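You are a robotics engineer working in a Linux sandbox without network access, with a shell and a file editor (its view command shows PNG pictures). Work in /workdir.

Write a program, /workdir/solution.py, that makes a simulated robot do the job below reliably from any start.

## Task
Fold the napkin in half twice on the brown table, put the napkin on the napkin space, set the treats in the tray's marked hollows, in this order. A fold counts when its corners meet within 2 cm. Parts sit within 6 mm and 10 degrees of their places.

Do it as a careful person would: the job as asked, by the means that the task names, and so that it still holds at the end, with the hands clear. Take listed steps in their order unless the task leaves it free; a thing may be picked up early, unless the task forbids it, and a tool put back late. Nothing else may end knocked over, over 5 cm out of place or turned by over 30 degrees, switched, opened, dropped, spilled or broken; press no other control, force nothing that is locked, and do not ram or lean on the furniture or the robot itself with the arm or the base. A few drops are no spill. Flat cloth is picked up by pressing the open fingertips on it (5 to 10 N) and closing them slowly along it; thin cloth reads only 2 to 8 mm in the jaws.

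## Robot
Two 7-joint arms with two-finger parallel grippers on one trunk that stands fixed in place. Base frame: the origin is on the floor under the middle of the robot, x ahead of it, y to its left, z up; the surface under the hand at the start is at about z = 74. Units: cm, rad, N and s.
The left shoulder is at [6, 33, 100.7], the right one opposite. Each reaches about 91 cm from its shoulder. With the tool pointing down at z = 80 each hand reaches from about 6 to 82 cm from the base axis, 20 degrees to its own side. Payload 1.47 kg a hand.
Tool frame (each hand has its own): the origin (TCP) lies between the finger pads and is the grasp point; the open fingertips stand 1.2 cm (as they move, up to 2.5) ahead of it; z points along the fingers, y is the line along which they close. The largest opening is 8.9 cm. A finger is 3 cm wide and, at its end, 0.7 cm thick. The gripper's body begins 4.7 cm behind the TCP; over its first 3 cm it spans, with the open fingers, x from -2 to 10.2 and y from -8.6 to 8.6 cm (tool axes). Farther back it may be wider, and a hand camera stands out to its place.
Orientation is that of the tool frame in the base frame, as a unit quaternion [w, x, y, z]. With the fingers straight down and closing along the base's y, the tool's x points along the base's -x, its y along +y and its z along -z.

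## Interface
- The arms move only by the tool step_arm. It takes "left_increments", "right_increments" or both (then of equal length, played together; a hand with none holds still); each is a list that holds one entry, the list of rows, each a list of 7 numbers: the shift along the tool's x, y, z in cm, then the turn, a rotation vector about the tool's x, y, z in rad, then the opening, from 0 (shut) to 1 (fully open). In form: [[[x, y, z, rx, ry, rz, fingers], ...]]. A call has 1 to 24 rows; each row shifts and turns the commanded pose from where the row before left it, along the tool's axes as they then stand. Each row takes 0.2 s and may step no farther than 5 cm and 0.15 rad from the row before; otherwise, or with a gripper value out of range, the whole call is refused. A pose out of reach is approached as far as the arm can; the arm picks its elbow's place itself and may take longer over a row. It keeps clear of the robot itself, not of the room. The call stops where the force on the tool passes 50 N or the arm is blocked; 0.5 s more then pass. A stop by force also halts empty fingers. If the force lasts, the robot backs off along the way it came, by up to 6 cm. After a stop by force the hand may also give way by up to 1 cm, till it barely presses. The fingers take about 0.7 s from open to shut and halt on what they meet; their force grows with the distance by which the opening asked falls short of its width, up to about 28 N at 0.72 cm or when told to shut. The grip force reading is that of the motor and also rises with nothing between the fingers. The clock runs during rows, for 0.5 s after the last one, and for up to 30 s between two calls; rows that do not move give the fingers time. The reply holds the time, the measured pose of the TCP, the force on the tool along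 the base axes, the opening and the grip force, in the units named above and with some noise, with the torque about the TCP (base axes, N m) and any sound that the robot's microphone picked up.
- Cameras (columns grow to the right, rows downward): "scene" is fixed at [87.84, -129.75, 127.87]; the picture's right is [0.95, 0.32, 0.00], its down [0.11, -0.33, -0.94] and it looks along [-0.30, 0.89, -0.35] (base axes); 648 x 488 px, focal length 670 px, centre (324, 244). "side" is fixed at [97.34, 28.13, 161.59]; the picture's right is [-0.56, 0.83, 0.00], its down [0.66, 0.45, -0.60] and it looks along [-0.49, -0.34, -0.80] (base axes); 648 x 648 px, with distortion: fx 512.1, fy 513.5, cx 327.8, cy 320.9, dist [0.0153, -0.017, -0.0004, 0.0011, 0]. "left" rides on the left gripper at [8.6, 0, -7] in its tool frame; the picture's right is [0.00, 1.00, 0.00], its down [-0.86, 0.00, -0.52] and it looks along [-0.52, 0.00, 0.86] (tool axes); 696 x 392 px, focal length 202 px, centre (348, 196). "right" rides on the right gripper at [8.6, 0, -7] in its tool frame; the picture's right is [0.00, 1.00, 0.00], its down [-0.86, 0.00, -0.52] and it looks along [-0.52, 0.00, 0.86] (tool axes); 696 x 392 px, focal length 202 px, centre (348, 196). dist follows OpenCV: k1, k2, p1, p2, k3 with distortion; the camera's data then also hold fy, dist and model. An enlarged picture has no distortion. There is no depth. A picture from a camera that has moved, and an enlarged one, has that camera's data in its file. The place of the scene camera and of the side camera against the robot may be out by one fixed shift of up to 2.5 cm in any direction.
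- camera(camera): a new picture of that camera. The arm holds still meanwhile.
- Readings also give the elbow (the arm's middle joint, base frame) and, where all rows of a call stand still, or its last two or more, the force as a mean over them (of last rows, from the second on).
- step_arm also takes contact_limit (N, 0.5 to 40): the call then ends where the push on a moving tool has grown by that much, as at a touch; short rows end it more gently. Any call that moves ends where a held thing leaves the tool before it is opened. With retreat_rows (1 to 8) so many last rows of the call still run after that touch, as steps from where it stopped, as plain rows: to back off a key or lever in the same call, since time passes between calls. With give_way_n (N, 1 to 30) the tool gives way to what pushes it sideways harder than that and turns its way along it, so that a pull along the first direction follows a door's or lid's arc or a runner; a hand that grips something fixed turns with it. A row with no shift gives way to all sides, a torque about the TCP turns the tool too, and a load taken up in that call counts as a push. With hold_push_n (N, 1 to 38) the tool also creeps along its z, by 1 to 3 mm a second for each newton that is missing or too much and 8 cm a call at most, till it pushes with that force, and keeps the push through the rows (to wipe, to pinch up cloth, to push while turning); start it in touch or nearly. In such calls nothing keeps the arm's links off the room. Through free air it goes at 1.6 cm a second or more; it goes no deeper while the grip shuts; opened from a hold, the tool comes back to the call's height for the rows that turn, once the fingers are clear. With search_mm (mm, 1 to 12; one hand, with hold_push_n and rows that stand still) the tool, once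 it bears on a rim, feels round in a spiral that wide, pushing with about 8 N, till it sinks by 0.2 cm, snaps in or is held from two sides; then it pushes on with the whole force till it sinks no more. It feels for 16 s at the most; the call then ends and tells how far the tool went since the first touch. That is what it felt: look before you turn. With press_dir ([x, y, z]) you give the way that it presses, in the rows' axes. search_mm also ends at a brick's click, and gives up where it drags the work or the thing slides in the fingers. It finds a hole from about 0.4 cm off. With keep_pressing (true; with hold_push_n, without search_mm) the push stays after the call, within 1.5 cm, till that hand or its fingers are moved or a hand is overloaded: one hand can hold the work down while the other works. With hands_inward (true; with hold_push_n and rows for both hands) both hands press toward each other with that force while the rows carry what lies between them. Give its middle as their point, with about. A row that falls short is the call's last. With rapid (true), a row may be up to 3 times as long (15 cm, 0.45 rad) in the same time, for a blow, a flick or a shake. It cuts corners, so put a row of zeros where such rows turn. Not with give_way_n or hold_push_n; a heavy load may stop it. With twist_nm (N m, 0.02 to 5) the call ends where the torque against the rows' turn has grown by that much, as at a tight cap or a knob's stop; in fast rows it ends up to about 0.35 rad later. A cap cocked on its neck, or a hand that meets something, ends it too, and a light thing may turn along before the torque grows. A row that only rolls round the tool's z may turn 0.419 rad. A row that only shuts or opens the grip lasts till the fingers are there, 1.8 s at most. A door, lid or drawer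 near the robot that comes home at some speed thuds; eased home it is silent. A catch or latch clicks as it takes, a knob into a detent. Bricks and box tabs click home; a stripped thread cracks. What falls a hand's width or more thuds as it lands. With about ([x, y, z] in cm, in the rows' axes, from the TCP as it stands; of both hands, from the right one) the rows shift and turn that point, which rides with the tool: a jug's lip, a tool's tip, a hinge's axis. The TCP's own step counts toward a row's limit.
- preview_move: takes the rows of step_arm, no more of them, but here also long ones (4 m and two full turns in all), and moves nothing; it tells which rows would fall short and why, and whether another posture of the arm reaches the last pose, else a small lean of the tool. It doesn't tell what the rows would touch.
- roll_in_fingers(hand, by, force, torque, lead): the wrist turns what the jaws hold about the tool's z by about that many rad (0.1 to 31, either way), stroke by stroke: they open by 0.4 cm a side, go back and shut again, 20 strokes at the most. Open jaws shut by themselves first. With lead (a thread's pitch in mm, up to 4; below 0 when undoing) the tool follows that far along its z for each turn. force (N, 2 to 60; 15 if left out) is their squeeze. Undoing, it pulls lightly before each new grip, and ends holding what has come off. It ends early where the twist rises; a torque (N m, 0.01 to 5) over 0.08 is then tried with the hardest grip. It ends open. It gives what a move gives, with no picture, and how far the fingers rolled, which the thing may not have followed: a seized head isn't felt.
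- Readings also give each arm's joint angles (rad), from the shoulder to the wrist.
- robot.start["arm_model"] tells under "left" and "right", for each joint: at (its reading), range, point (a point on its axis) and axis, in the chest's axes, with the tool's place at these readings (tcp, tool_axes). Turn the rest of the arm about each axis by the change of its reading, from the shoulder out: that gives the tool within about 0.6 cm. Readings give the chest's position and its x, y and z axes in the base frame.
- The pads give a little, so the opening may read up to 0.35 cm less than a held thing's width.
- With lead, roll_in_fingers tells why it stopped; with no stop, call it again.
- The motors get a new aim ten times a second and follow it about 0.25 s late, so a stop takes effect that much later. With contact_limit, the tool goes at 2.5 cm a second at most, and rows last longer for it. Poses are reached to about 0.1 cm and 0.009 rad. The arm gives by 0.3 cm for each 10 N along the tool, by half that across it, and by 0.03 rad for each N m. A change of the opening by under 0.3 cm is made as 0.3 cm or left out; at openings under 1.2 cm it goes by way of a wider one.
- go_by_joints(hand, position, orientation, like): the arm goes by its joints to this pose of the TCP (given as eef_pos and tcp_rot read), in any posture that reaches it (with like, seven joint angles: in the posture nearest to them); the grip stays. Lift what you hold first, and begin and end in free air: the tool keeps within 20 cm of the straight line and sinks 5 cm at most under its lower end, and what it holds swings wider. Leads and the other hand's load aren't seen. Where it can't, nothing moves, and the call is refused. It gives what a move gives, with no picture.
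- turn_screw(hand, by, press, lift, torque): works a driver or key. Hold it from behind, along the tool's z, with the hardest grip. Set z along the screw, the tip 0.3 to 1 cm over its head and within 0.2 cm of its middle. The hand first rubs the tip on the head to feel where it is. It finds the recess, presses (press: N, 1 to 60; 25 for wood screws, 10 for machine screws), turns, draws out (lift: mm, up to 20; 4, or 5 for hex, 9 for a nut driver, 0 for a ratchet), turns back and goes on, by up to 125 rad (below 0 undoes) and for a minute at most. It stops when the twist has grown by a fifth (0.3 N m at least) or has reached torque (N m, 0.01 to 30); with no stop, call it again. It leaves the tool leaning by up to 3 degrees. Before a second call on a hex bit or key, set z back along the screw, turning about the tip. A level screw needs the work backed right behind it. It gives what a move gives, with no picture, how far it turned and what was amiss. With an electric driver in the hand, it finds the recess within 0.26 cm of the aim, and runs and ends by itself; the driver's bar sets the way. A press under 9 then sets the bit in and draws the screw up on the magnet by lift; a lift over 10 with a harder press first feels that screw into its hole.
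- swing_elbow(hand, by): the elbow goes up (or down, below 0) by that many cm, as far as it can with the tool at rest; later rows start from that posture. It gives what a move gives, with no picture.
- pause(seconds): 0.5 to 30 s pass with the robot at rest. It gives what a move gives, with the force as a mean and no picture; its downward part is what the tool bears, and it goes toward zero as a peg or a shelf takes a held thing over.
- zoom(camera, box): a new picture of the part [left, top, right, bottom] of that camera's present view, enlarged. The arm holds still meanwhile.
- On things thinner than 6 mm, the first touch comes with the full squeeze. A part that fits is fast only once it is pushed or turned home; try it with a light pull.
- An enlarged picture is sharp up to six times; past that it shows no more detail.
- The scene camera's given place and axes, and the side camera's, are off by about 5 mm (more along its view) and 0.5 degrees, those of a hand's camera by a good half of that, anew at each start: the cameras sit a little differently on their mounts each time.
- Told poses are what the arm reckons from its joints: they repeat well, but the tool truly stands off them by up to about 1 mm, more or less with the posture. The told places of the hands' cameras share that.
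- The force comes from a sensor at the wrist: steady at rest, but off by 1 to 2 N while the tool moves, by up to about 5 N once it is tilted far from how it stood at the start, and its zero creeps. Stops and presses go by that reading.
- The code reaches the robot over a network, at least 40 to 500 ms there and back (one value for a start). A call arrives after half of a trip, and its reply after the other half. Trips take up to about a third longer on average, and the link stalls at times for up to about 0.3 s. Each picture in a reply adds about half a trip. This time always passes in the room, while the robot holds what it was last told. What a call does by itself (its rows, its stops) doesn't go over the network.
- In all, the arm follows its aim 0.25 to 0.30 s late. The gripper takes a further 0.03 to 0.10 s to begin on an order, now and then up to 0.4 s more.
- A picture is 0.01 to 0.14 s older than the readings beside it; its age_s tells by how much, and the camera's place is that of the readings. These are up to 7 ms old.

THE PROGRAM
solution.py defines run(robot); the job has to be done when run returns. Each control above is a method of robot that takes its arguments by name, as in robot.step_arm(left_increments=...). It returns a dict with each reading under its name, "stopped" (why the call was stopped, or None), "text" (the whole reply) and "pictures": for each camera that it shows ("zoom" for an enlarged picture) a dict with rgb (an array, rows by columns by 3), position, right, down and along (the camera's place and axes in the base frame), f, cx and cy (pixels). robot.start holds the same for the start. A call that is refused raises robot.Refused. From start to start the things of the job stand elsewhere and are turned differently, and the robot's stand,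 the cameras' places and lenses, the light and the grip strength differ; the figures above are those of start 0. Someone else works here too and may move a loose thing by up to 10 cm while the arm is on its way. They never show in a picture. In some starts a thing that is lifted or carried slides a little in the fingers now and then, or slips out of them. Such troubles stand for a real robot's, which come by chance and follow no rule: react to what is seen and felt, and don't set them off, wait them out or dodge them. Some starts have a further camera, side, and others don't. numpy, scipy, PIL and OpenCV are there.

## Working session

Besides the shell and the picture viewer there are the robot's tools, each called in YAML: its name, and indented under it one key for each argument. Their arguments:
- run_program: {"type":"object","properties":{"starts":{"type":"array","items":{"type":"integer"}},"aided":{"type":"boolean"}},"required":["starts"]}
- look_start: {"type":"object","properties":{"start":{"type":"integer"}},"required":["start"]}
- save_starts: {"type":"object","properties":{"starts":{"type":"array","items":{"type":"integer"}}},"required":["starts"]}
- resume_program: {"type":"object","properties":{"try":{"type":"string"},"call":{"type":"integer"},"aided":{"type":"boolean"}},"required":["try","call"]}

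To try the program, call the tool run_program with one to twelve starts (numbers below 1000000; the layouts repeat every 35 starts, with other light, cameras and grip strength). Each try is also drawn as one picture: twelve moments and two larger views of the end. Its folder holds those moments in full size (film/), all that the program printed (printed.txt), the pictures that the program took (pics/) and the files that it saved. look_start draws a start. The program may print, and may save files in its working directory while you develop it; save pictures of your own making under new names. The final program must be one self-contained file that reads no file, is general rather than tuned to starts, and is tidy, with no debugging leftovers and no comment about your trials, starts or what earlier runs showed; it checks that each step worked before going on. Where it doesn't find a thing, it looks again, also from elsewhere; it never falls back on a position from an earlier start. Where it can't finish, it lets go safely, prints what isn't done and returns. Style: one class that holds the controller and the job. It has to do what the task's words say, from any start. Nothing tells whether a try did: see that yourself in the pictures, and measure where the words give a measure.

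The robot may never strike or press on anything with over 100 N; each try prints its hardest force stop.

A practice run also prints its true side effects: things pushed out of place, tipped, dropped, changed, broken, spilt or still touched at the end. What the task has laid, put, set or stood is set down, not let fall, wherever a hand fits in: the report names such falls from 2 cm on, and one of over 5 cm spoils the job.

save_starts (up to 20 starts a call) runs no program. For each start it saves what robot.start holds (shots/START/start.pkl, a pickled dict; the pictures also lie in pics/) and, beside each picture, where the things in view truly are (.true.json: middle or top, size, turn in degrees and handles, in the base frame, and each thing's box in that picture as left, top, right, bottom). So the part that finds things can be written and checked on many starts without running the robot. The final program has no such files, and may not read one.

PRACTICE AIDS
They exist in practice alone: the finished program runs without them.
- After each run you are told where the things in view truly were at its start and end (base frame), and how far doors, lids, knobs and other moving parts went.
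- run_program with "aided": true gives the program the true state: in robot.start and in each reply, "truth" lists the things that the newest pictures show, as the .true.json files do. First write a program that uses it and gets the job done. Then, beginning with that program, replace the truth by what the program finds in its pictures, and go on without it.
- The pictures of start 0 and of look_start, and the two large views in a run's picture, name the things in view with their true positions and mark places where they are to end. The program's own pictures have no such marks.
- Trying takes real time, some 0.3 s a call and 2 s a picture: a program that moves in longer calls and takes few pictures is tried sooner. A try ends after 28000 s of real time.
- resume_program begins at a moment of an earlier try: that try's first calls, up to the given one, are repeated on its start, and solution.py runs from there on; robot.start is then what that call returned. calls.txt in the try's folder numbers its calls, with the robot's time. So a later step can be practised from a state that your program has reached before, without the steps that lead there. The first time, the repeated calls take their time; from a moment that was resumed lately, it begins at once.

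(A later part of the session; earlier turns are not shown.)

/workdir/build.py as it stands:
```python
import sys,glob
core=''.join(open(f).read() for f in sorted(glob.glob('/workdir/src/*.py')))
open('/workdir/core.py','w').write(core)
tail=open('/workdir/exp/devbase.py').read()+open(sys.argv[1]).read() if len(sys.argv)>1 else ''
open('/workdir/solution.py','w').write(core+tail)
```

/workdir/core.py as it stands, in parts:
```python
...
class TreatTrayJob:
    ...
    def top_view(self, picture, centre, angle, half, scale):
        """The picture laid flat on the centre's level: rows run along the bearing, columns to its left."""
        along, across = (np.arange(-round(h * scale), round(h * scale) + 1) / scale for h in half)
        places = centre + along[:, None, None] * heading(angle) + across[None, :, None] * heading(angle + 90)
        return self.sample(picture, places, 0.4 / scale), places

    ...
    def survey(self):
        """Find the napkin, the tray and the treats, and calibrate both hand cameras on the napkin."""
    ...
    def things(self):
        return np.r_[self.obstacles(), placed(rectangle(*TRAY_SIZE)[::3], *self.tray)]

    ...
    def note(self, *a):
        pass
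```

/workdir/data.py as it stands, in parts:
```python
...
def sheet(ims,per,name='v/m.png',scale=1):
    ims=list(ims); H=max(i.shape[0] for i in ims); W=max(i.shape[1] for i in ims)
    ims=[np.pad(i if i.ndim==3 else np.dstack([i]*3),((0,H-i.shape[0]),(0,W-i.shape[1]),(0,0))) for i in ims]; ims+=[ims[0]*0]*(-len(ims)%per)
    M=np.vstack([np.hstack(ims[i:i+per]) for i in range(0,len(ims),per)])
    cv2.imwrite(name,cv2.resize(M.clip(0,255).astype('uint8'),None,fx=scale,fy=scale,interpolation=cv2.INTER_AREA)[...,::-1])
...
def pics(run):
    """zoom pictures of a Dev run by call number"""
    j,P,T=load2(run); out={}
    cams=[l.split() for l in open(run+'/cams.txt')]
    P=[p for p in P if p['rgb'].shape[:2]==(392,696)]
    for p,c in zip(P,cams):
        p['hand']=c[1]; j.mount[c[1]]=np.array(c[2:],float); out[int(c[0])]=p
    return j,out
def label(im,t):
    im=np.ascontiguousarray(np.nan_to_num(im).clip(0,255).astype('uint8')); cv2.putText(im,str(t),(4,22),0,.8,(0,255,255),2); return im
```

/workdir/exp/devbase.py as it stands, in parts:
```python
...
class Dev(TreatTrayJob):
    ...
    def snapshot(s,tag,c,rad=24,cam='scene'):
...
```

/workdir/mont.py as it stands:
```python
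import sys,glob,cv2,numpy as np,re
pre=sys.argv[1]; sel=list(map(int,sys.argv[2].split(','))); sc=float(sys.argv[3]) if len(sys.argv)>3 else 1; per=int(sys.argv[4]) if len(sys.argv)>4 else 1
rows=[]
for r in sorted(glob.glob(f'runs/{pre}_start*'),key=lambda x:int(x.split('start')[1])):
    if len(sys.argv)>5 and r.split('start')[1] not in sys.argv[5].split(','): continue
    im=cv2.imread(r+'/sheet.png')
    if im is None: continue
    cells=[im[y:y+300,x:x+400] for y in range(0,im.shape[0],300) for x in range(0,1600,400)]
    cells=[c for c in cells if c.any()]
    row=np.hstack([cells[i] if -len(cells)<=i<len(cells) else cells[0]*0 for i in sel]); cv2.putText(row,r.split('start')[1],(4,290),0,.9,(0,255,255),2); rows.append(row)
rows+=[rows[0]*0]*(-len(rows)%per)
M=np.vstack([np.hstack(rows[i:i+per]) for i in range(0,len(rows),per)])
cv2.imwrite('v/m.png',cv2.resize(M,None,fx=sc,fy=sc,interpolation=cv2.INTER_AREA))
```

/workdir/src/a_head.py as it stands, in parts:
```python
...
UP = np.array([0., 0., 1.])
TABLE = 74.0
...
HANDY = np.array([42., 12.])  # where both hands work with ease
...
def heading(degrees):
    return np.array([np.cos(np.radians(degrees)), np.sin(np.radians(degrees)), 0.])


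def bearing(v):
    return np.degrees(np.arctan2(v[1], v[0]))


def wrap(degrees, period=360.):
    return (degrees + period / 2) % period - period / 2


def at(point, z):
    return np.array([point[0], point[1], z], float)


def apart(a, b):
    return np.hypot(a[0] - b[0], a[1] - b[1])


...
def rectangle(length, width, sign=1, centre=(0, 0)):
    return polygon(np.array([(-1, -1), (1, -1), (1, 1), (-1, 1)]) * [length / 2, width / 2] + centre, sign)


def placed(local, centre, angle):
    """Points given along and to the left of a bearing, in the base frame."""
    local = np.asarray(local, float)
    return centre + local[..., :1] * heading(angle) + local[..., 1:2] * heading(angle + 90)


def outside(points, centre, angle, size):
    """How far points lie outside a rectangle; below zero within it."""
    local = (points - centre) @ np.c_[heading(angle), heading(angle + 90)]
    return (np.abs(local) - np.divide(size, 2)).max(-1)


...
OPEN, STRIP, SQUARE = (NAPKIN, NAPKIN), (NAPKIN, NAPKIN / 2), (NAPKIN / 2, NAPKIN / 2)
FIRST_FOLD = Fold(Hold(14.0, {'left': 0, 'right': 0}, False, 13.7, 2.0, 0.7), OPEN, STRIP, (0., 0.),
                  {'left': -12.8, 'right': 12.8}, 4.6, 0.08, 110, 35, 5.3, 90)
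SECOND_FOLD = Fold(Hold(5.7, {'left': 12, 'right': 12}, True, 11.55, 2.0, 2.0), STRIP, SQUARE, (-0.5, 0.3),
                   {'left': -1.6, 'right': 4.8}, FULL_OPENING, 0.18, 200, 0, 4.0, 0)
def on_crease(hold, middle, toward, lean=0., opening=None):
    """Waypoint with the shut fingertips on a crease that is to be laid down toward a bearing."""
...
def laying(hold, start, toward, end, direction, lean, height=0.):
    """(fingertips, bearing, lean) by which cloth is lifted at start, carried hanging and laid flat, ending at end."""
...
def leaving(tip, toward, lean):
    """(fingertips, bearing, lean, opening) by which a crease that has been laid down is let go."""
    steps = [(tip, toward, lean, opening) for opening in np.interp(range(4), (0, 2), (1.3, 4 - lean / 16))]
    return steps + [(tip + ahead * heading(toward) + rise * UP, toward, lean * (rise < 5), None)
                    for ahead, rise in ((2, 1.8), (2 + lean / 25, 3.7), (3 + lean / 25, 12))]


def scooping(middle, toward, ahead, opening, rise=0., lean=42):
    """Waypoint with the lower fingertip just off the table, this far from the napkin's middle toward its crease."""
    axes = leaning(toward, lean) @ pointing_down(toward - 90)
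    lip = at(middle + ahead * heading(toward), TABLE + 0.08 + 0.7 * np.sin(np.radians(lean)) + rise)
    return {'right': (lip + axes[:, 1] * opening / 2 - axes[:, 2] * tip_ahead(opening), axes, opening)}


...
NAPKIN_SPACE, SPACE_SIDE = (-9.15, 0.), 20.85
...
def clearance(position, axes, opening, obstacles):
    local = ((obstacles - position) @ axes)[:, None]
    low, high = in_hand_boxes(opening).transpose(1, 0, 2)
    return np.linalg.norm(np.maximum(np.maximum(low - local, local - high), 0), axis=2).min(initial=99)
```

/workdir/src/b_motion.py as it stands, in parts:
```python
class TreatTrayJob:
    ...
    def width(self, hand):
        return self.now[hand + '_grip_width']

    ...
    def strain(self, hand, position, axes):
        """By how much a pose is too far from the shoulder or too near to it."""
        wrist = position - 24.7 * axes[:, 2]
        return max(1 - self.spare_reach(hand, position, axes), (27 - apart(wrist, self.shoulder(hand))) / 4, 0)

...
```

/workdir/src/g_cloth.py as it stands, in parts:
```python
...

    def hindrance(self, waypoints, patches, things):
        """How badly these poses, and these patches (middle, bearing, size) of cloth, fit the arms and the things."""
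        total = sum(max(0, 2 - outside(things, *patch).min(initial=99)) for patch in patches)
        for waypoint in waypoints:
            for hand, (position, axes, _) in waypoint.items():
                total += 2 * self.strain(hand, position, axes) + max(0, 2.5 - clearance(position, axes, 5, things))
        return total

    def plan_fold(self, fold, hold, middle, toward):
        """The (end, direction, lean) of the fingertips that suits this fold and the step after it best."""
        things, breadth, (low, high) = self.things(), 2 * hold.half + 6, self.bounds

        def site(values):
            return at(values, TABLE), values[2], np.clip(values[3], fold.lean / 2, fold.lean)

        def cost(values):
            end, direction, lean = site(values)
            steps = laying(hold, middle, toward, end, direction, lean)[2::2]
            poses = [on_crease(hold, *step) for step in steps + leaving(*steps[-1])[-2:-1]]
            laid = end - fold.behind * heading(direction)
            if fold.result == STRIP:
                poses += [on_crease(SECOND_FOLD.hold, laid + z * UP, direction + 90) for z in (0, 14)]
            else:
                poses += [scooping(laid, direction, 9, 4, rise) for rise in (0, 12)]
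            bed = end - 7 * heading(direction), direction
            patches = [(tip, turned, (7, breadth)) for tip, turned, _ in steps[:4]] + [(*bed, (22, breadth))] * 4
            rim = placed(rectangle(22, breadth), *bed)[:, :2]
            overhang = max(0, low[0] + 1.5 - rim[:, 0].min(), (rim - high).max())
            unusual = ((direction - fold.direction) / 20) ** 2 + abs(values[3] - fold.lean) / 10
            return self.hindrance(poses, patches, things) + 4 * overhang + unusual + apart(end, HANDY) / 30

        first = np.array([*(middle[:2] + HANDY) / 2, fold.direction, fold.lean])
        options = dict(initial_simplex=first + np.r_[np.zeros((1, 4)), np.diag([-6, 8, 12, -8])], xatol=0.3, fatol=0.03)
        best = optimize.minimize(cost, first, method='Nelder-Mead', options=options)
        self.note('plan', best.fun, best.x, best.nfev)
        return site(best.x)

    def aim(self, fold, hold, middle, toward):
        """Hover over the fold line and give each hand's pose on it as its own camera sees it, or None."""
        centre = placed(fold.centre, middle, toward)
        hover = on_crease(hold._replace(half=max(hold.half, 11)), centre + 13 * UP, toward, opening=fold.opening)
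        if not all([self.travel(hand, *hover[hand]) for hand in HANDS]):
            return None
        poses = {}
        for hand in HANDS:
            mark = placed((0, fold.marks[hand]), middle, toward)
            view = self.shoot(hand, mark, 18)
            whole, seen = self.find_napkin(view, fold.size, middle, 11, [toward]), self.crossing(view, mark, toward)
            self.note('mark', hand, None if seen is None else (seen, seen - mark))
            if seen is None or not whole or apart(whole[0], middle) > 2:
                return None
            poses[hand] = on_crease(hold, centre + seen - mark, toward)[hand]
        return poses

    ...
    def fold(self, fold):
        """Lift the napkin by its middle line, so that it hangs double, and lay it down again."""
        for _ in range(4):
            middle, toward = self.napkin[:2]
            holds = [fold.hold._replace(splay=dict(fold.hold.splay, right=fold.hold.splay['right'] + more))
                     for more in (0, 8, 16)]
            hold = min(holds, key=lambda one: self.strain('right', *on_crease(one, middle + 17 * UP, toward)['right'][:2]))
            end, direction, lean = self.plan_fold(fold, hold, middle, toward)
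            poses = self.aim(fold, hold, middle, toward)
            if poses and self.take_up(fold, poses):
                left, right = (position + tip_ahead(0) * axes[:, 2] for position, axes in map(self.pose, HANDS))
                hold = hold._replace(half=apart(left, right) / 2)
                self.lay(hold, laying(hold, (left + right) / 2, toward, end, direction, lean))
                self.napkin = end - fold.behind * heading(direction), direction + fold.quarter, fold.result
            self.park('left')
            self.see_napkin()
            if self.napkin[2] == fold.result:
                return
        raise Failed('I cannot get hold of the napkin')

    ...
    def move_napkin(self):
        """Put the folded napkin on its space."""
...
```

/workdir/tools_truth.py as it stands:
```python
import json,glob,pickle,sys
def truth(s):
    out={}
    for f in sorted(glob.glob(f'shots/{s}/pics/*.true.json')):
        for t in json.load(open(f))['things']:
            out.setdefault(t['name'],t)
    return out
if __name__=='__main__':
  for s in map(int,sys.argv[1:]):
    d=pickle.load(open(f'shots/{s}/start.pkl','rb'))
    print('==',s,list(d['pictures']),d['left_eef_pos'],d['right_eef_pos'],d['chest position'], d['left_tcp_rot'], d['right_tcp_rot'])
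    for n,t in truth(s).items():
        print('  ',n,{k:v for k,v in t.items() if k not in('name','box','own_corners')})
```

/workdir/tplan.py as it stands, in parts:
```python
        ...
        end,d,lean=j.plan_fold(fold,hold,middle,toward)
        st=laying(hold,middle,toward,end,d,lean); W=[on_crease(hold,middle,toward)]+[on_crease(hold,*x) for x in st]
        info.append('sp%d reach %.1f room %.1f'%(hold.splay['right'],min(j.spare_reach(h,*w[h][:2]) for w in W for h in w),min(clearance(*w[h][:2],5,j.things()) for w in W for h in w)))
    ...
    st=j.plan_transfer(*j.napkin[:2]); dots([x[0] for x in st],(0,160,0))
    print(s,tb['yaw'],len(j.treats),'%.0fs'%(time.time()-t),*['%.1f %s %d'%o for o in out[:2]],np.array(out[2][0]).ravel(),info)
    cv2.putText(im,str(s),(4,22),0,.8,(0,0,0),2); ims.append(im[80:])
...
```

View /workdir/v/m.png

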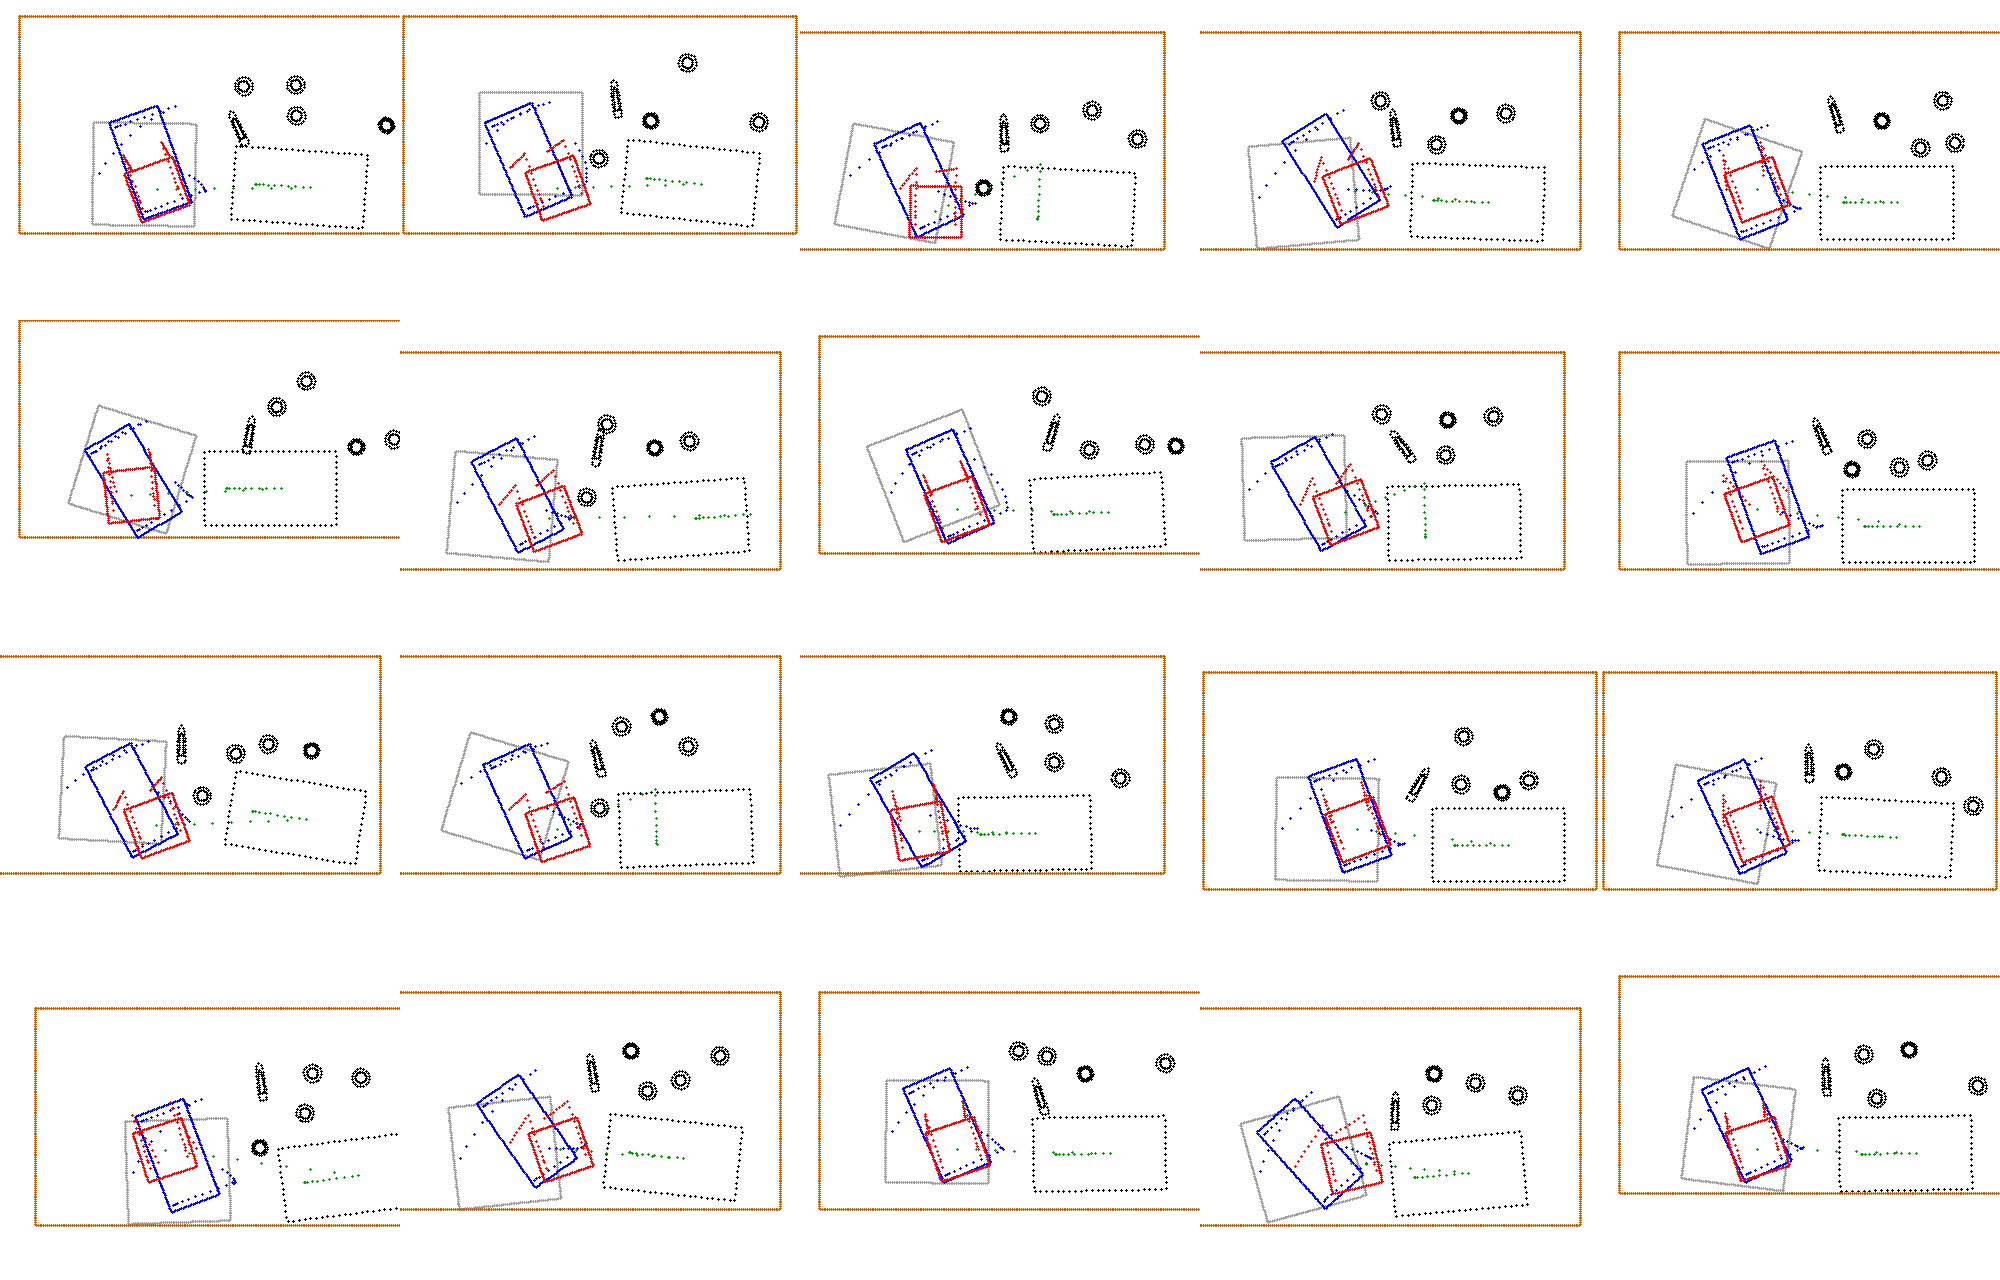

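```bash
cd /workdir && python - <<'E'
g=open('src/g_cloth.py').read()
i=g.index('    def hindrance'); k=g.index('    def aim(')
g=g[:i]+'''    def hindrance(self, waypoints, patches, things):
        """How badly these poses, and these patches (middle, bearing, size) of cloth, fit the arms and the things."""
        total = sum(max(0, 1.3 - outside(things, *patch).min(initial=99)) for patch in patches)
        for waypoint in waypoints:
            for hand, (position, axes, _) in waypoint.items():
                total += 2 * self.strain(hand, position, axes) + max(0, 2 - clearance(position, axes, 5, things))
        return total

    def plan_fold(self, fold, middle, toward):
        """The (hold, end, direction, lean) that suits this fold and the step after it best."""
        things, (low, high) = self.things(), self.bounds
        breadth = fold.size[1] + 1.5

        def plan(values):
            splay = dict(fold.hold.splay, right=fold.hold.splay['right'] + np.clip(values[4], 0, 14))
            return fold.hold._replace(splay=splay), at(values, TABLE), values[2], np.clip(values[3], 0, fold.lean)

        def cost(values):
            hold, end, direction, lean = plan(values)
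            steps = laying(hold, middle, toward, end, direction, lean)[::2]
            poses = [on_crease(hold, *step) for step in steps + leaving(*steps[-1])[-2:]]
            laid, bed = (end - distance * heading(direction) for distance in (fold.behind, 7.5))
            rim = placed(rectangle(21, breadth), bed, direction)
            if fold.result == STRIP:
                poses += [on_crease(SECOND_FOLD.hold, laid + z * UP, direction + 90) for z in (0, 14)]
            else:
                poses += [scooping(laid, direction, 9, 4, rise) for rise in (0, 12)]
                rim = np.r_[rim, [laid + 11.5 * heading(direction)]]
            patches = [(tip, turned, (7, breadth)) for tip, turned, _ in steps[1:4]] + [(bed, direction, (21, breadth))] * 4
            overhang = max(0, low[0] - rim[:, 0].min(), (rim[:, :2] - high).max())
            unusual = ((direction - fold.direction) / 20) ** 2 + ((values[3] - fold.lean) / 15) ** 2 + abs(values[4]) / 12
            return self.hindrance(poses, patches, things) + 4 * overhang + unusual + apart(end, HANDY) / 30

        fits, spread = [], np.r_[np.zeros((1, 5)), np.diag([-6, 8, 12, -8, 6])]
        for place, more in (HANDY, 0), (middle[:2], 7):
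            first = np.array([*place, fold.direction, fold.lean, more])
            fits.append(optimize.minimize(cost, first, method='Nelder-Mead',
                                          options=dict(initial_simplex=first + spread, xatol=0.3, fatol=0.03)))
        best = min(fits, key=lambda fit: fit.fun)
        self.note('plan', best.fun, best.x, best.nfev)
        return plan(best.x)

'''+g[k:]
i=g.index("            holds = [fold.hold._replace"); k=g.index("            poses = self.aim(")
g=g[:i]+"            hold, end, direction, lean = self.plan_fold(fold, middle, toward)\n"+g[k:]
open('src/g_cloth.py','w').write(g)
t=open('tplan.py').read()
i=t.index("        holds=["); k=t.index("        st=laying(")
t=t[:i]+"        hold,end,d,lean=j.plan_fold(fold,middle,toward)\n"+t[k:]
t=t.replace("print(s,tb['yaw'],len(j.treats),","print(s,'%.0f'%bearing(np.subtract(*T['napkin']['own_corners'][1::-1])),")
open('tplan.py','w').write(t)
E
python build.py; python tplan.py
```

```text
0 -91 3s 0.4 [ 50.8  19.5 109.6  34.7   0. ] 154 0.0 [ 42.  12. 200.   0.   0.] 81 [  0.6  86.   92.1   2.2 176.   92.8] ['sp0 reach 1.0 room 11.9', 'sp12 reach 1.6 room 6.5']
1 -90 3s 5.6 [51.3 23.6 97.7 23.7 14.9] 116 0.0 [ 42.  12. 200.   0.   0.] 97 [  0.6  84.   93.    1.8 174.   93.2] ['sp14 reach 3.3 room 1.9', 'sp12 reach 1.6 room 2.3']
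2 -100 4s 1.7 [ 43.9  31.3 119.8  28.3   7.1] 117 2.1 [ 35.5  19.2 174.4  -2.9   0. ] 211 [  4.   87.  100.7   0.  177.  100.7] ['sp7 reach 3.5 room 4.3', 'sp12 reach 3.0 room 1.9']
3 -85 4s 0.3 [ 44.7  21.5 110.5  34.8  -0. ] 171 0.0 [ 42.  12. 200.   0.   0.] 91 [  0.6  88.   92.1   2.5 178.   93.2] ['sp0 reach 4.4 room 10.4', 'sp12 reach 1.6 room 4.4']
4 -109 3s 0.3 [ 44.9  19.6 109.1  35.6  -0. ] 102 0.0 [ 42.  12. 200.   0.   0.] 98 [  0.6  90.   92.1   2.4 180.   92.1] ['sp0 reach 5.6 room 9.5', 'sp12 reach 1.6 room 4.5']
5 -107 5s 4.5 [55.2 25.7 95.1 12.3 11.6] 152 0.2 [ 45.5   9.3 197.2   0.1   0. ] 180 [  0.5  90.   92.1   4.7 180.   92.8] ['sp11 reach 1.0 room 5.3', 'sp12 reach 1.0 room 2.6']
6 -95 5s 1.2 [ 45.3  29.  119.6  27.8   1.6] 249 0.1 [ 40.6  14.4 200.1   0.4  -0. ] 192 [  0.5  94.   93.2   6.2 184.   93.2] ['sp1 reach 3.3 room 7.4', 'sp12 reach 1.3 room 2.3']
7 -69 3s 0.4 [ 49.3  17.7 113.1  30.6   0. ] 118 0.0 [ 42.  12. 200.   0.   0.] 91 [  0.5  93.   92.1   2.5 183.   92.1] ['sp0 reach 1.5 room 11.6', 'sp12 reach 1.7 room 5.9']
8 -88 3s 1.5 [ 45.4  30.4 123.8  28.7   2.1] 170 0.1 [ 41.5  14.1 198.5   0.3   0. ] 119 [  0.5  91.   92.1   0.1 181.   92.1] ['sp2 reach 1.0 room 10.7', 'sp12 reach 1.2 room 2.4']
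9 -89 4s 0.1 [ 45.3  12.3 110.3  35.1   0. ] 178 0.0 [ 42.  12. 200.   0.   0.] 108 [  0.6  90.   92.1  10.  180.  100.7] ['sp0 reach 2.7 room 11.0', 'sp12 reach 1.7 room 4.7']
10 -93 4s 0.5 [ 51.5  22.3 113.1  31.7  -0. ] 181 0.0 [ 42.1  12.  200.1   0.3   0. ] 149 [  0.6  81.   93.    0.2 171.   93.2] ['sp0 reach 1.0 room 6.6', 'sp12 reach 1.5 room 2.3']
11 -107 4s 0.8 [ 50.3  25.1 115.4  28.1  -0. ] 153 0.0 [ 42.  12. 200.   0.   0.] 92 [  0.5  92.   93.2   0.1 182.   93.2] ['sp0 reach 2.7 room 10.3', 'sp12 reach 1.7 room 3.7']
12 -84 4s 10.9 [ 48.   35.8 104.6   5.5  13.8] 293 1.1 [ 38.4  23.2 192.1  -4.2   5.1] 149 [  0.5  91.   92.1   0.1 181.   92.1] ['sp13 reach 3.0 room 6.0', 'sp17 reach 1.1 room 2.4']
13 -91 4s 0.2 [ 46.2  15.3 109.4  34.8  -0. ] 207 0.0 [ 42.  12. 200.   0.   0.] 108 [  0.6  90.   92.1   7.2 180.   92.9] ['sp0 reach 3.4 room 10.4', 'sp12 reach 1.6 room 2.7']
14 -101 3s 0.3 [ 45.5  18.6 110.   34.3   0. ] 161 0.0 [ 42.  12. 200.   0.   0.] 98 [  0.6  87.   92.1   0.1 177.   92.1] ['sp0 reach 5.3 room 10.4', 'sp12 reach 1.6 room 4.3']
15 -88 4s 0.0 [ 42.  12. 110.  35.   0.] 100 0.1 [ 41.7   9.6 198.2  -0.6   0. ] 144 [  0.5  97.  100.7  16.1 187.  100.7] ['sp0 reach 5.3 room 5.7', 'sp12 reach 3.7 room 5.5']
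16 -84 3s 0.5 [ 44.1  24.7 114.1  32.1  -0. ] 163 0.0 [ 42.  12. 200.   0.   0.] 109 [  0.6  84.   92.1   0.4 174.   92.1] ['sp0 reach 3.8 room 10.9', 'sp12 reach 1.6 room 4.4']
17 -90 4s 0.3 [ 49.2  16.3 110.   35.9   0. ] 154 0.0 [ 42.  12. 200.   0.   0.] 101 [  0.5  91.   92.1   5.5 181.   92.8] ['sp0 reach 1.1 room 11.5', 'sp12 reach 1.6 room 5.4']
18 -74 3s 1.6 [ 42.5  30.9 124.7  34.4   5.6] 105 0.1 [ 41.4  13.3 199.2   0.4  -0. ] 136 [  0.5  95.   92.1   1.5 185.   92.1] ['sp5 reach 3.6 room 10.4', 'sp12 reach 1.6 room 2.5']
19 -97 3s 0.3 [ 49.2  16.7 112.1  34.3  -0. ] 143 0.0 [ 42.  12. 200.   0.   0.] 78 [  0.5  91.   92.1   5.6 181.   93.2] ['sp0 reach 1.2 room 12.4', 'sp12 reach 1.6 room 6.3']
```

```bash
cd /workdir && cat >> exp/devbase.py <<'E'
class Dev(Dev):
    def cloth(s,tag,rad=16,c=None):
        m,a,size=s.napkin; s.snapshot(tag,m if c is None else c,rad)
        t=s.T.get('napkin')
        if not t: return
        c=np.array(t['own_corners']); B=np.c_[heading(a),heading(a+90),UP]; k=(c-m)@B
        if size==STRIP: s.gap=max(np.linalg.norm(c[0]-c[3]),np.linalg.norm(c[1]-c[2]))
        else: s.gap=max(np.linalg.norm(p-q) for p in c for q in c)
        s.note('CLOTH',tag,'gap',s.gap,'along',k[:,0].round(1),'across',k[:,1].round(1),'z',c[:,2],'top',t['top_z'],'open',t['lies_open'],'ctr',((np.array(t['centre'])-m)@B).round(1),'at',m,a)
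        s.gaps=getattr(s,'gaps',[])+['%s %.1f'%(tag,s.gap)]
    def see_napkin(s):
        before=s.napkin
        try: return super().see_napkin()
        finally:
            s.note('expected-off',(s.napkin[0]-before[0])@np.c_[heading(before[1]),heading(before[1]+90)],s.napkin[1]-before[1])
            s.cloth({OPEN:'open',STRIP:'strip',SQUARE:'square' if s.napkin[0][2]<74.5 else 'tray'}[s.napkin[2]],20 if s.napkin[2]!=SQUARE else 13)
    def lead(s,hold,steps):
        super().lead(hold,steps); s.note('led',[s.width(h) for h in hold.splay],'real %.0f'%(time.time()-s.t0))
        if len(steps)==10: s.snapshot('hang',steps[-1][0]-7*UP,18)
    def pinch(s,poses,opening):
        super().pinch(poses,opening); s.ws=getattr(s,'ws',[])+[s.width(h) for h in poses]
E
cat > exp/cloth.py <<'E'
@guarded
def run(j):
    try:
        j.survey(); j.note('survey',j.tray,j.napkin,list(j.treats),'real %.0f'%(time.time()-j.t0))
        j.fold(FIRST_FOLD); j.fold(SECOND_FOLD); j.move_napkin()
        t=j.T['napkin']; j.note('landed',(np.array(t['centre'])-placed(NAPKIN_SPACE,*j.tray))@np.c_[heading(j.napkin[1]),heading(j.napkin[1]+90)],wrap(j.napkin[1]-j.tray[1],90))
    finally: print(getattr(j,'ws',0),*getattr(j,'gaps',[]),'real %.0f'%(time.time()-j.t0))
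E
python build.py exp/cloth.py
```

```text
(no output)
```

run_program:
  starts: [4,13]
  aided: true

```text
start 4: the program ran to its end; ended at 184 s after 96 calls; force stops 0; side effects: none; picture: runs/027_start4/film.png
truly, at the start (base frame, cm): napkin middle [47.6, 19.6, 74.2], its own corners [[37.4, 39.5, 74.0], [27.4, 10.0, 74.0], [57.5, -0.6, 74.1], [67.8, 29.7, 74.0]], 100% lying open; brown table top [61.0, -5.0, 74.0], turned -90.0 degrees; napkin space top [41.6, -18.1, 74.8], turned -90.0 degrees; wooden treat tray middle [41.6, -27.2, 74.9], turned -90.0 degrees; small milk bottle middle [67.2, -25.6, 79.2], turned 177.0 degrees; mince pie middle [73.5, -44.6, 75.4], turned 123.0 degrees; small orange middle [60.3, -48.5, 76.2], turned 57.0 degrees; small apple middle [58.7, -37.7, 76.4], turned -168.0 degrees; carrot middle [69.2, -11.1, 75.1], turned 17.0 degrees; blue greeting card middle [87.0, 7.0, 79.3], turned -81.0 degrees; green greeting card middle [87.0, 23.0, 79.3], turned -96.0 degrees
truly, at the end (base frame, cm): napkin middle [41.0, -18.1, 75.3], its own corners [[33.3, -25.2, 74.8], [35.0, -24.9, 75.1], [34.1, -25.5, 74.8], [33.4, -24.5, 75.0]], 21% lying open; brown table top [61.0, -5.0, 74.0], turned -90.0 degrees; napkin space top [41.6, -18.1, 74.8], turned -90.0 degrees; wooden treat tray middle [41.6, -27.2, 74.9], turned -90.0 degrees; small milk bottle middle [67.2, -25.6, 79.2], turned 177.0 degrees; mince pie middle [73.5, -44.6, 75.4], turned 123.0 degrees; small orange middle [60.3, -48.5, 76.2], turned 57.0 degrees; small apple middle [58.7, -37.7, 76.4], turned -168.0 degrees; carrot middle [69.2, -11.1, 75.1], turned 17.0 degrees
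[0.16, 0.16, 0.19, 0.19] strip 0.8 square 1.7 square 1.7 square 1.5 tray 1.8 real 943

start 13: the program ran to its end; ended at 174 s after 85 calls; force stops 0; side effects: none; picture: runs/027_start13/film.png
truly, at the start (base frame, cm): napkin middle [45.9, 22.8, 74.2], its own corners [[30.1, 38.6, 74.0], [29.5, 7.5, 74.0], [61.5, 6.6, 74.1], [62.1, 38.5, 74.0]], 100% lying open; brown table top [61.0, 0.0, 74.0], turned -90.0 degrees; napkin space top [40.8, -21.6, 74.8], turned -90.0 degrees; wooden treat tray middle [40.9, -30.7, 74.9], turned -90.0 degrees; small milk bottle middle [57.3, -31.9, 79.2], turned -167.0 degrees; mince pie middle [74.8, -19.9, 75.4], turned 97.0 degrees; small orange middle [61.1, -40.3, 76.2], turned 40.0 degrees; small apple middle [59.8, -19.1, 76.4], turned -102.0 degrees; carrot middle [59.8, -5.8, 75.1], turned -30.0 degrees
truly, at the end (base frame, cm): napkin middle [40.0, -21.5, 75.4], its own corners [[32.8, -28.8, 74.9], [33.7, -28.3, 74.9], [33.1, -29.0, 74.9], [32.5, -28.2, 75.0]], 22% lying open; brown table top [61.0, 0.0, 74.0], turned -90.0 degrees; napkin space top [40.8, -21.6, 74.8], turned -90.0 degrees; wooden treat tray middle [40.9, -30.7, 74.9], turned -90.0 degrees; small milk bottle middle [57.3, -31.9, 79.2], turned -167.0 degrees; mince pie middle [74.8, -19.9, 75.4], turned 97.0 degrees; small orange middle [61.1, -40.3, 76.2], turned 40.0 degrees; small apple middle [59.8, -19.1, 76.4], turned -102.0 degrees; carrot middle [59.8, -5.8, 75.1], turned -30.0 degrees
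[0.16, 0.16, 0.24, 0.2] strip 0.5 square 0.8 square 0.8 tray 1.2 real 783
```

```bash
cd /workdir && cut -c1-230 runs/027_start4/log.txt; cut -c1-230 runs/027_start13/log.txt
```

```text
4|8 napkin (32.00 32.00) 0.88 [47.51 19.72 74.  ] 161
24|38 tray 0.99 None
26|43 survey ([ 41.59 -27.16  75.8 ] 270.10) ([47.51 19.72 74.  ] 161 (32.00 32.00)) (carrot pie apple orange milk) real 65
26|43 plan 0.27 [ 44.32  19.46 110.34  35.92  -0.01] 123
31|53 napkin (32.00 32.00) 0.63 [47.54 19.52 74.  ] 161
31|53 mark left ([51.61 31.53 74.  ] [-0.07 -0.29  0.  ])
32|53 napkin (32.00 32.00) 0.60 [47.56 19.81 74.  ] 161
32|53 mark right ([43.4   7.83 74.  ] [0.06 0.21 0.  ])
34|59 pinch ((left 0.16) (right 0.16))
36|65 led (0.16 0.16) real 149
38|70 led (0.16 0.16) real 188
45|81 napkin (32.00 16.00) 0.81 [46.17 14.27 74.  ] 202.34
45|81 stray 0.00
45|81 expected-off [0.06 0.21] 2.00
46|81 CLOTH strip gap 0.78 along [-16.1  15.2  16.  -16. ] across [8.2 7.4 7.7 8. ] z [74.  74.  74.  74.1] top 75.70 open 0.48 ctr [-0.2  0.6  0.3] at [46.17 14.27 74.  ] 202.34
46|81 plan 0.00 [ 42.  12. 200.   0.   0.] 98
51|92 napkin (32.00 16.00) 0.73 [46.42 14.01 74.  ] 202.34
51|92 mark left ([45.9  15.54 74.  ] [ 0.34 -0.21  0.  ])
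52|92 napkin (32.00 16.00) 0.79 [46.2  14.49 74.  ] 202.34
52|92 mark right ([48.03  9.9  74.  ] [0.04 0.07 0.  ])
54|105 pinch ((left 0.19) (right 0.19))
55|109 SHORT {'left': array([ 0. ,  0.1, -0.3]), 'right': array([-0.1, -0.1, -0.7])} time_s: 108.9 | left_eef_pos: [56.49, 23.63, 90.46] | left_tcp_rot: [0.084, 0.571, 0.815, -0.06] | left_ft_force: [0.1, -0.5, -0.1] | left_torque
56|110 led (0.19 0.19) real 416
58|114 led (0.19 0.19) real 472
65|126 napkin (16.00 16.00) 0.71 [44.53 13.15 74.  ] 198.00
65|126 stray 0.00
65|126 expected-off [ 1.23 -0.22] -2.00
66|126 CLOTH square gap 1.69 along [-8.3 -7.4 -8.  -8. ] across [8.  6.7 7.8 7.8] z [74.  74.4 74.  74.4] top 76.40 open 0.21 ctr [-0.8  0.5  0.7] at [44.53 13.15 74.  ] 198.00
68|130 tray 0.97 ([ 0.02 -0.05  0.  ] 0.00)
70|133 napkin (16.00 16.00) 0.69 [44.62 13.15 74.  ] 198.00
70|133 stray 0.00
70|133 expected-off [-0.08  0.03] 0.00
71|133 CLOTH square gap 1.69 along [-8.2 -7.3 -7.9 -8. ] across [8.  6.6 7.8 7.8] z [74.  74.4 74.  74.4] top 76.40 open 0.21 ctr [-0.8  0.5  0.7] at [44.62 13.15 74.  ] 198.00
75|143 scoop 0.19
79|150 tray 0.98 ([-0.02  0.03  0.  ] -0.01)
81|153 napkin (16.00 16.00) 0.72 [43.33 12.74 74.  ] 196.00
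81|153 stray 0.00
81|153 expected-off [ 1.36 -0.01] -2.00
82|153 CLOTH square gap 1.45 along [-8.3 -7.7 -8.6 -8. ] across [7.9 6.6 7.5 7.9] z [74.2 74.5 74.3 74.5] top 76.40 open 0.22 ctr [-1.   0.5  0.6] at [43.33 12.74 74.  ] 196.00
86|164 scoop 0.26
86|164 transfer ((0.53 90.09 92.10) (2.41 180.09 92.10))
87|167 led (0.26) real 815
89|173 led (0.26) real 868
91|178 led (0.19) real 900
95|183 napkin (16.00 16.00) 0.64 [ 41.37 -16.8   75.  ] 88.09
95|183 stray 0.00
95|183 expected-off [1.22 0.2 ] -2.00
96|183 CLOTH tray gap 1.75 along [-8.7 -8.3 -8.9 -8. ] across [7.8 6.1 7.  7.7] z [74.8 75.1 74.8 75. ] top 76.80 open 0.21 ctr [-1.3  0.3  0.3] at [ 41.37 -16.8   75.  ] 88.09
96|183 landed [-0.1   0.57] -2.00
4|9 napkin (32.00 32.00) 0.83 [45.47 22.45 74.  ] 179
24|40 tray 0.97 None
26|46 survey ([ 40.92 -30.46  75.8 ] 270.35) ([45.47 22.45 74.  ] 179 (32.00 32.00)) (carrot pie apple orange milk) real 72
26|46 plan 0.18 [ 45.93  15.31 108.84  35.01  -0.02] 183
31|58 napkin (32.00 32.00) 0.66 [45.79 22.59 74.  ] 179
31|58 mark left ([46.01 35.26 74.  ] [0.31 0.01 0.  ])
32|58 napkin (32.00 32.00) 0.61 [45.74 22.98 74.  ] 179
32|58 mark right ([45.5  10.28 74.  ] [0.25 0.63 0.  ])
34|69 pinch ((left 0.16) (right 0.16))
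36|77 led (0.16 0.16) real 200
38|82 led (0.16 0.16) real 244
45|92 napkin (32.00 16.00) 0.87 [47.56  9.99 74.  ] 198.84
45|92 stray 0.00
45|92 expected-off [0.17 0.26] 0.00
46|92 CLOTH strip gap 0.51 along [-16.3  15.7  15.8 -15.9] across [7.9 7.6 8.1 7.8] z [74.  74.  74.1 74. ] top 75.20 open 0.50 ctr [-0.2  0.5  0.2] at [47.56  9.99 74.  ] 198.84
46|92 plan 0.00 [ 42.  12. 200.   0.   0.] 108
51|104 napkin (32.00 16.00) 0.76 [47.74  9.56 74.  ] 198.84
51|104 mark left ([47.33 10.72 74.  ] [ 0.28 -0.78  0.  ])
52|104 napkin (32.00 16.00) 0.84 [47.6  10.19 74.  ] 198.84
52|104 mark right ([49.22  5.5  74.  ] [0.11 0.06 0.  ])
54|112 pinch ((left 0.24) (right 0.20))
55|116 SHORT {'left': array([-0.1,  0.1, -0.4]), 'right': array([-0.1, -0. , -0.7])} time_s: 115.7 | left_eef_pos: [56.45, 23.38, 90.45] | left_tcp_rot: [0.085, 0.568, 0.816, -0.058] | left_ft_force: [0.7, -0.4, -0.4] | left_torqu
56|117 led (0.24 0.20) real 410
58|121 led (0.24 0.20) real 466
65|133 napkin (16.00 16.00) 0.82 [44.52 13.61 74.  ] 198.00
65|133 stray 0.00
65|133 expected-off [ 1.08 -0.65] -2.00
66|133 CLOTH square gap 0.81 along [-8.1 -7.3 -7.8 -7.8] across [7.8 7.4 7.6 8. ] z [74.1 74.1 74.  74.1] top 77.00 open 0.23 ctr [-0.6  0.6  0.9] at [44.52 13.61 74.  ] 198.00
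68|137 tray 0.92 ([-0.21 -0.08  0.  ] -0.02)
70|140 napkin (16.00 16.00) 0.78 [44.53 13.65 74.  ] 198.00
70|140 stray 0.00
70|140 expected-off [-0.02 -0.03] 0.00
71|140 CLOTH square gap 0.81 along [-8.  -7.3 -7.8 -7.8] across [7.8 7.5 7.6 8. ] z [74.1 74.1 74.  74.1] top 77.00 open 0.23 ctr [-0.6  0.7  0.9] at [44.53 13.65 74.  ] 198.00
75|152 scoop 0.20
75|152 transfer ((0.54 90.33 92.10) (7.25 180.33 92.90))
76|155 led (0.20) real 612
78|162 led (0.20) real 684
80|166 led (0.20) real 732
84|172 napkin (16.00 16.00) 0.72 [ 40.44 -20.57  75.  ] 88.33
84|172 stray 0.00
84|172 expected-off [0.83 0.21] -2.00
85|172 CLOTH tray gap 1.21 along [-8.5 -7.9 -8.6 -7.9] across [7.4 6.5 7.1 7.7] z [74.9 74.9 74.9 75. ] top 77.10 open 0.22 ctr [-0.9  0.4  0.4] at [ 40.44 -20.57  75.  ] 88.33
85|172 landed [-0.13  0.65] -2.00
```

View /workdir/runs/027_start4/sheet.png

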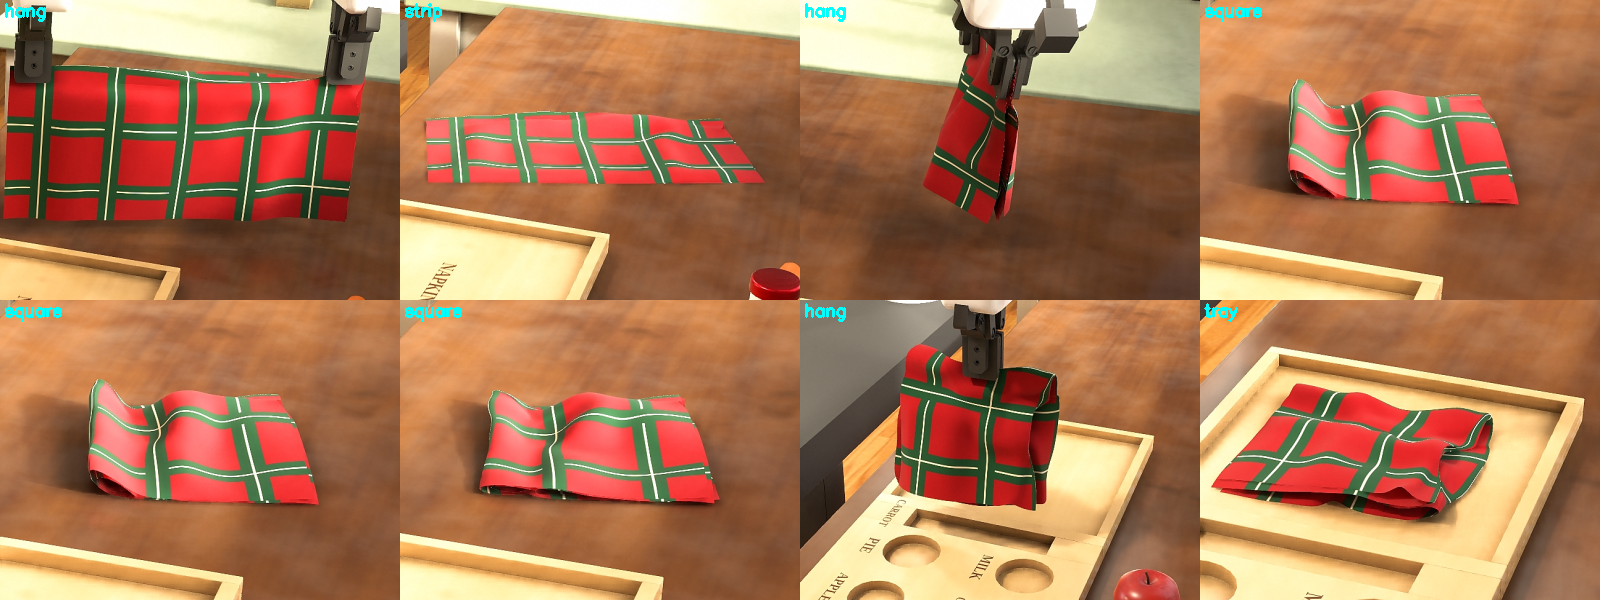

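```bash
cd /workdir && cat > tv.py <<'E'
import data,core,sys,numpy as np,re,glob
from core import *
# top views of napkin looks: tv.py PRE kind [starts]
pre,kind=sys.argv[1:3]; ims=[]
for r in sorted(glob.glob(f'runs/{pre}_start*'),key=lambda x:int(x.split('start')[1])):
    s=r.split('start')[1]
    if len(sys.argv)>3 and s not in sys.argv[3].split(','): continue
    j,P=data.pics(r); seen=set()
    for l in open(r+'/log.txt'):
        m=re.match(r'(\d+)\|\d+ CLOTH (\w+) gap (\S+).* at \[(.*)\] (\S+)',l)
        if m and m[2] in kind.split(',') and (m[2] not in seen or 'all' in kind):
            seen.add(m[2]); n=max(k for k in P if k<int(m[1])); c=np.array(m[4].split(),float)
            v,_=j.top_view(P[n],c,float(m[5]),(19,12) if m[2]=='strip' else (12,12),13)
            ims.append(data.label(v[::-1,::-1],f'{s} {m[2]} {m[3]}'))
data.sheet(ims,min(len(ims),6))
E
python tv.py 027 square,tray,all; python mont.py 027 3,-2,-1 1 1; cp v/m.png v/m2.png; python tv.py 027 square,tray,all
```

```text
(no output)
```

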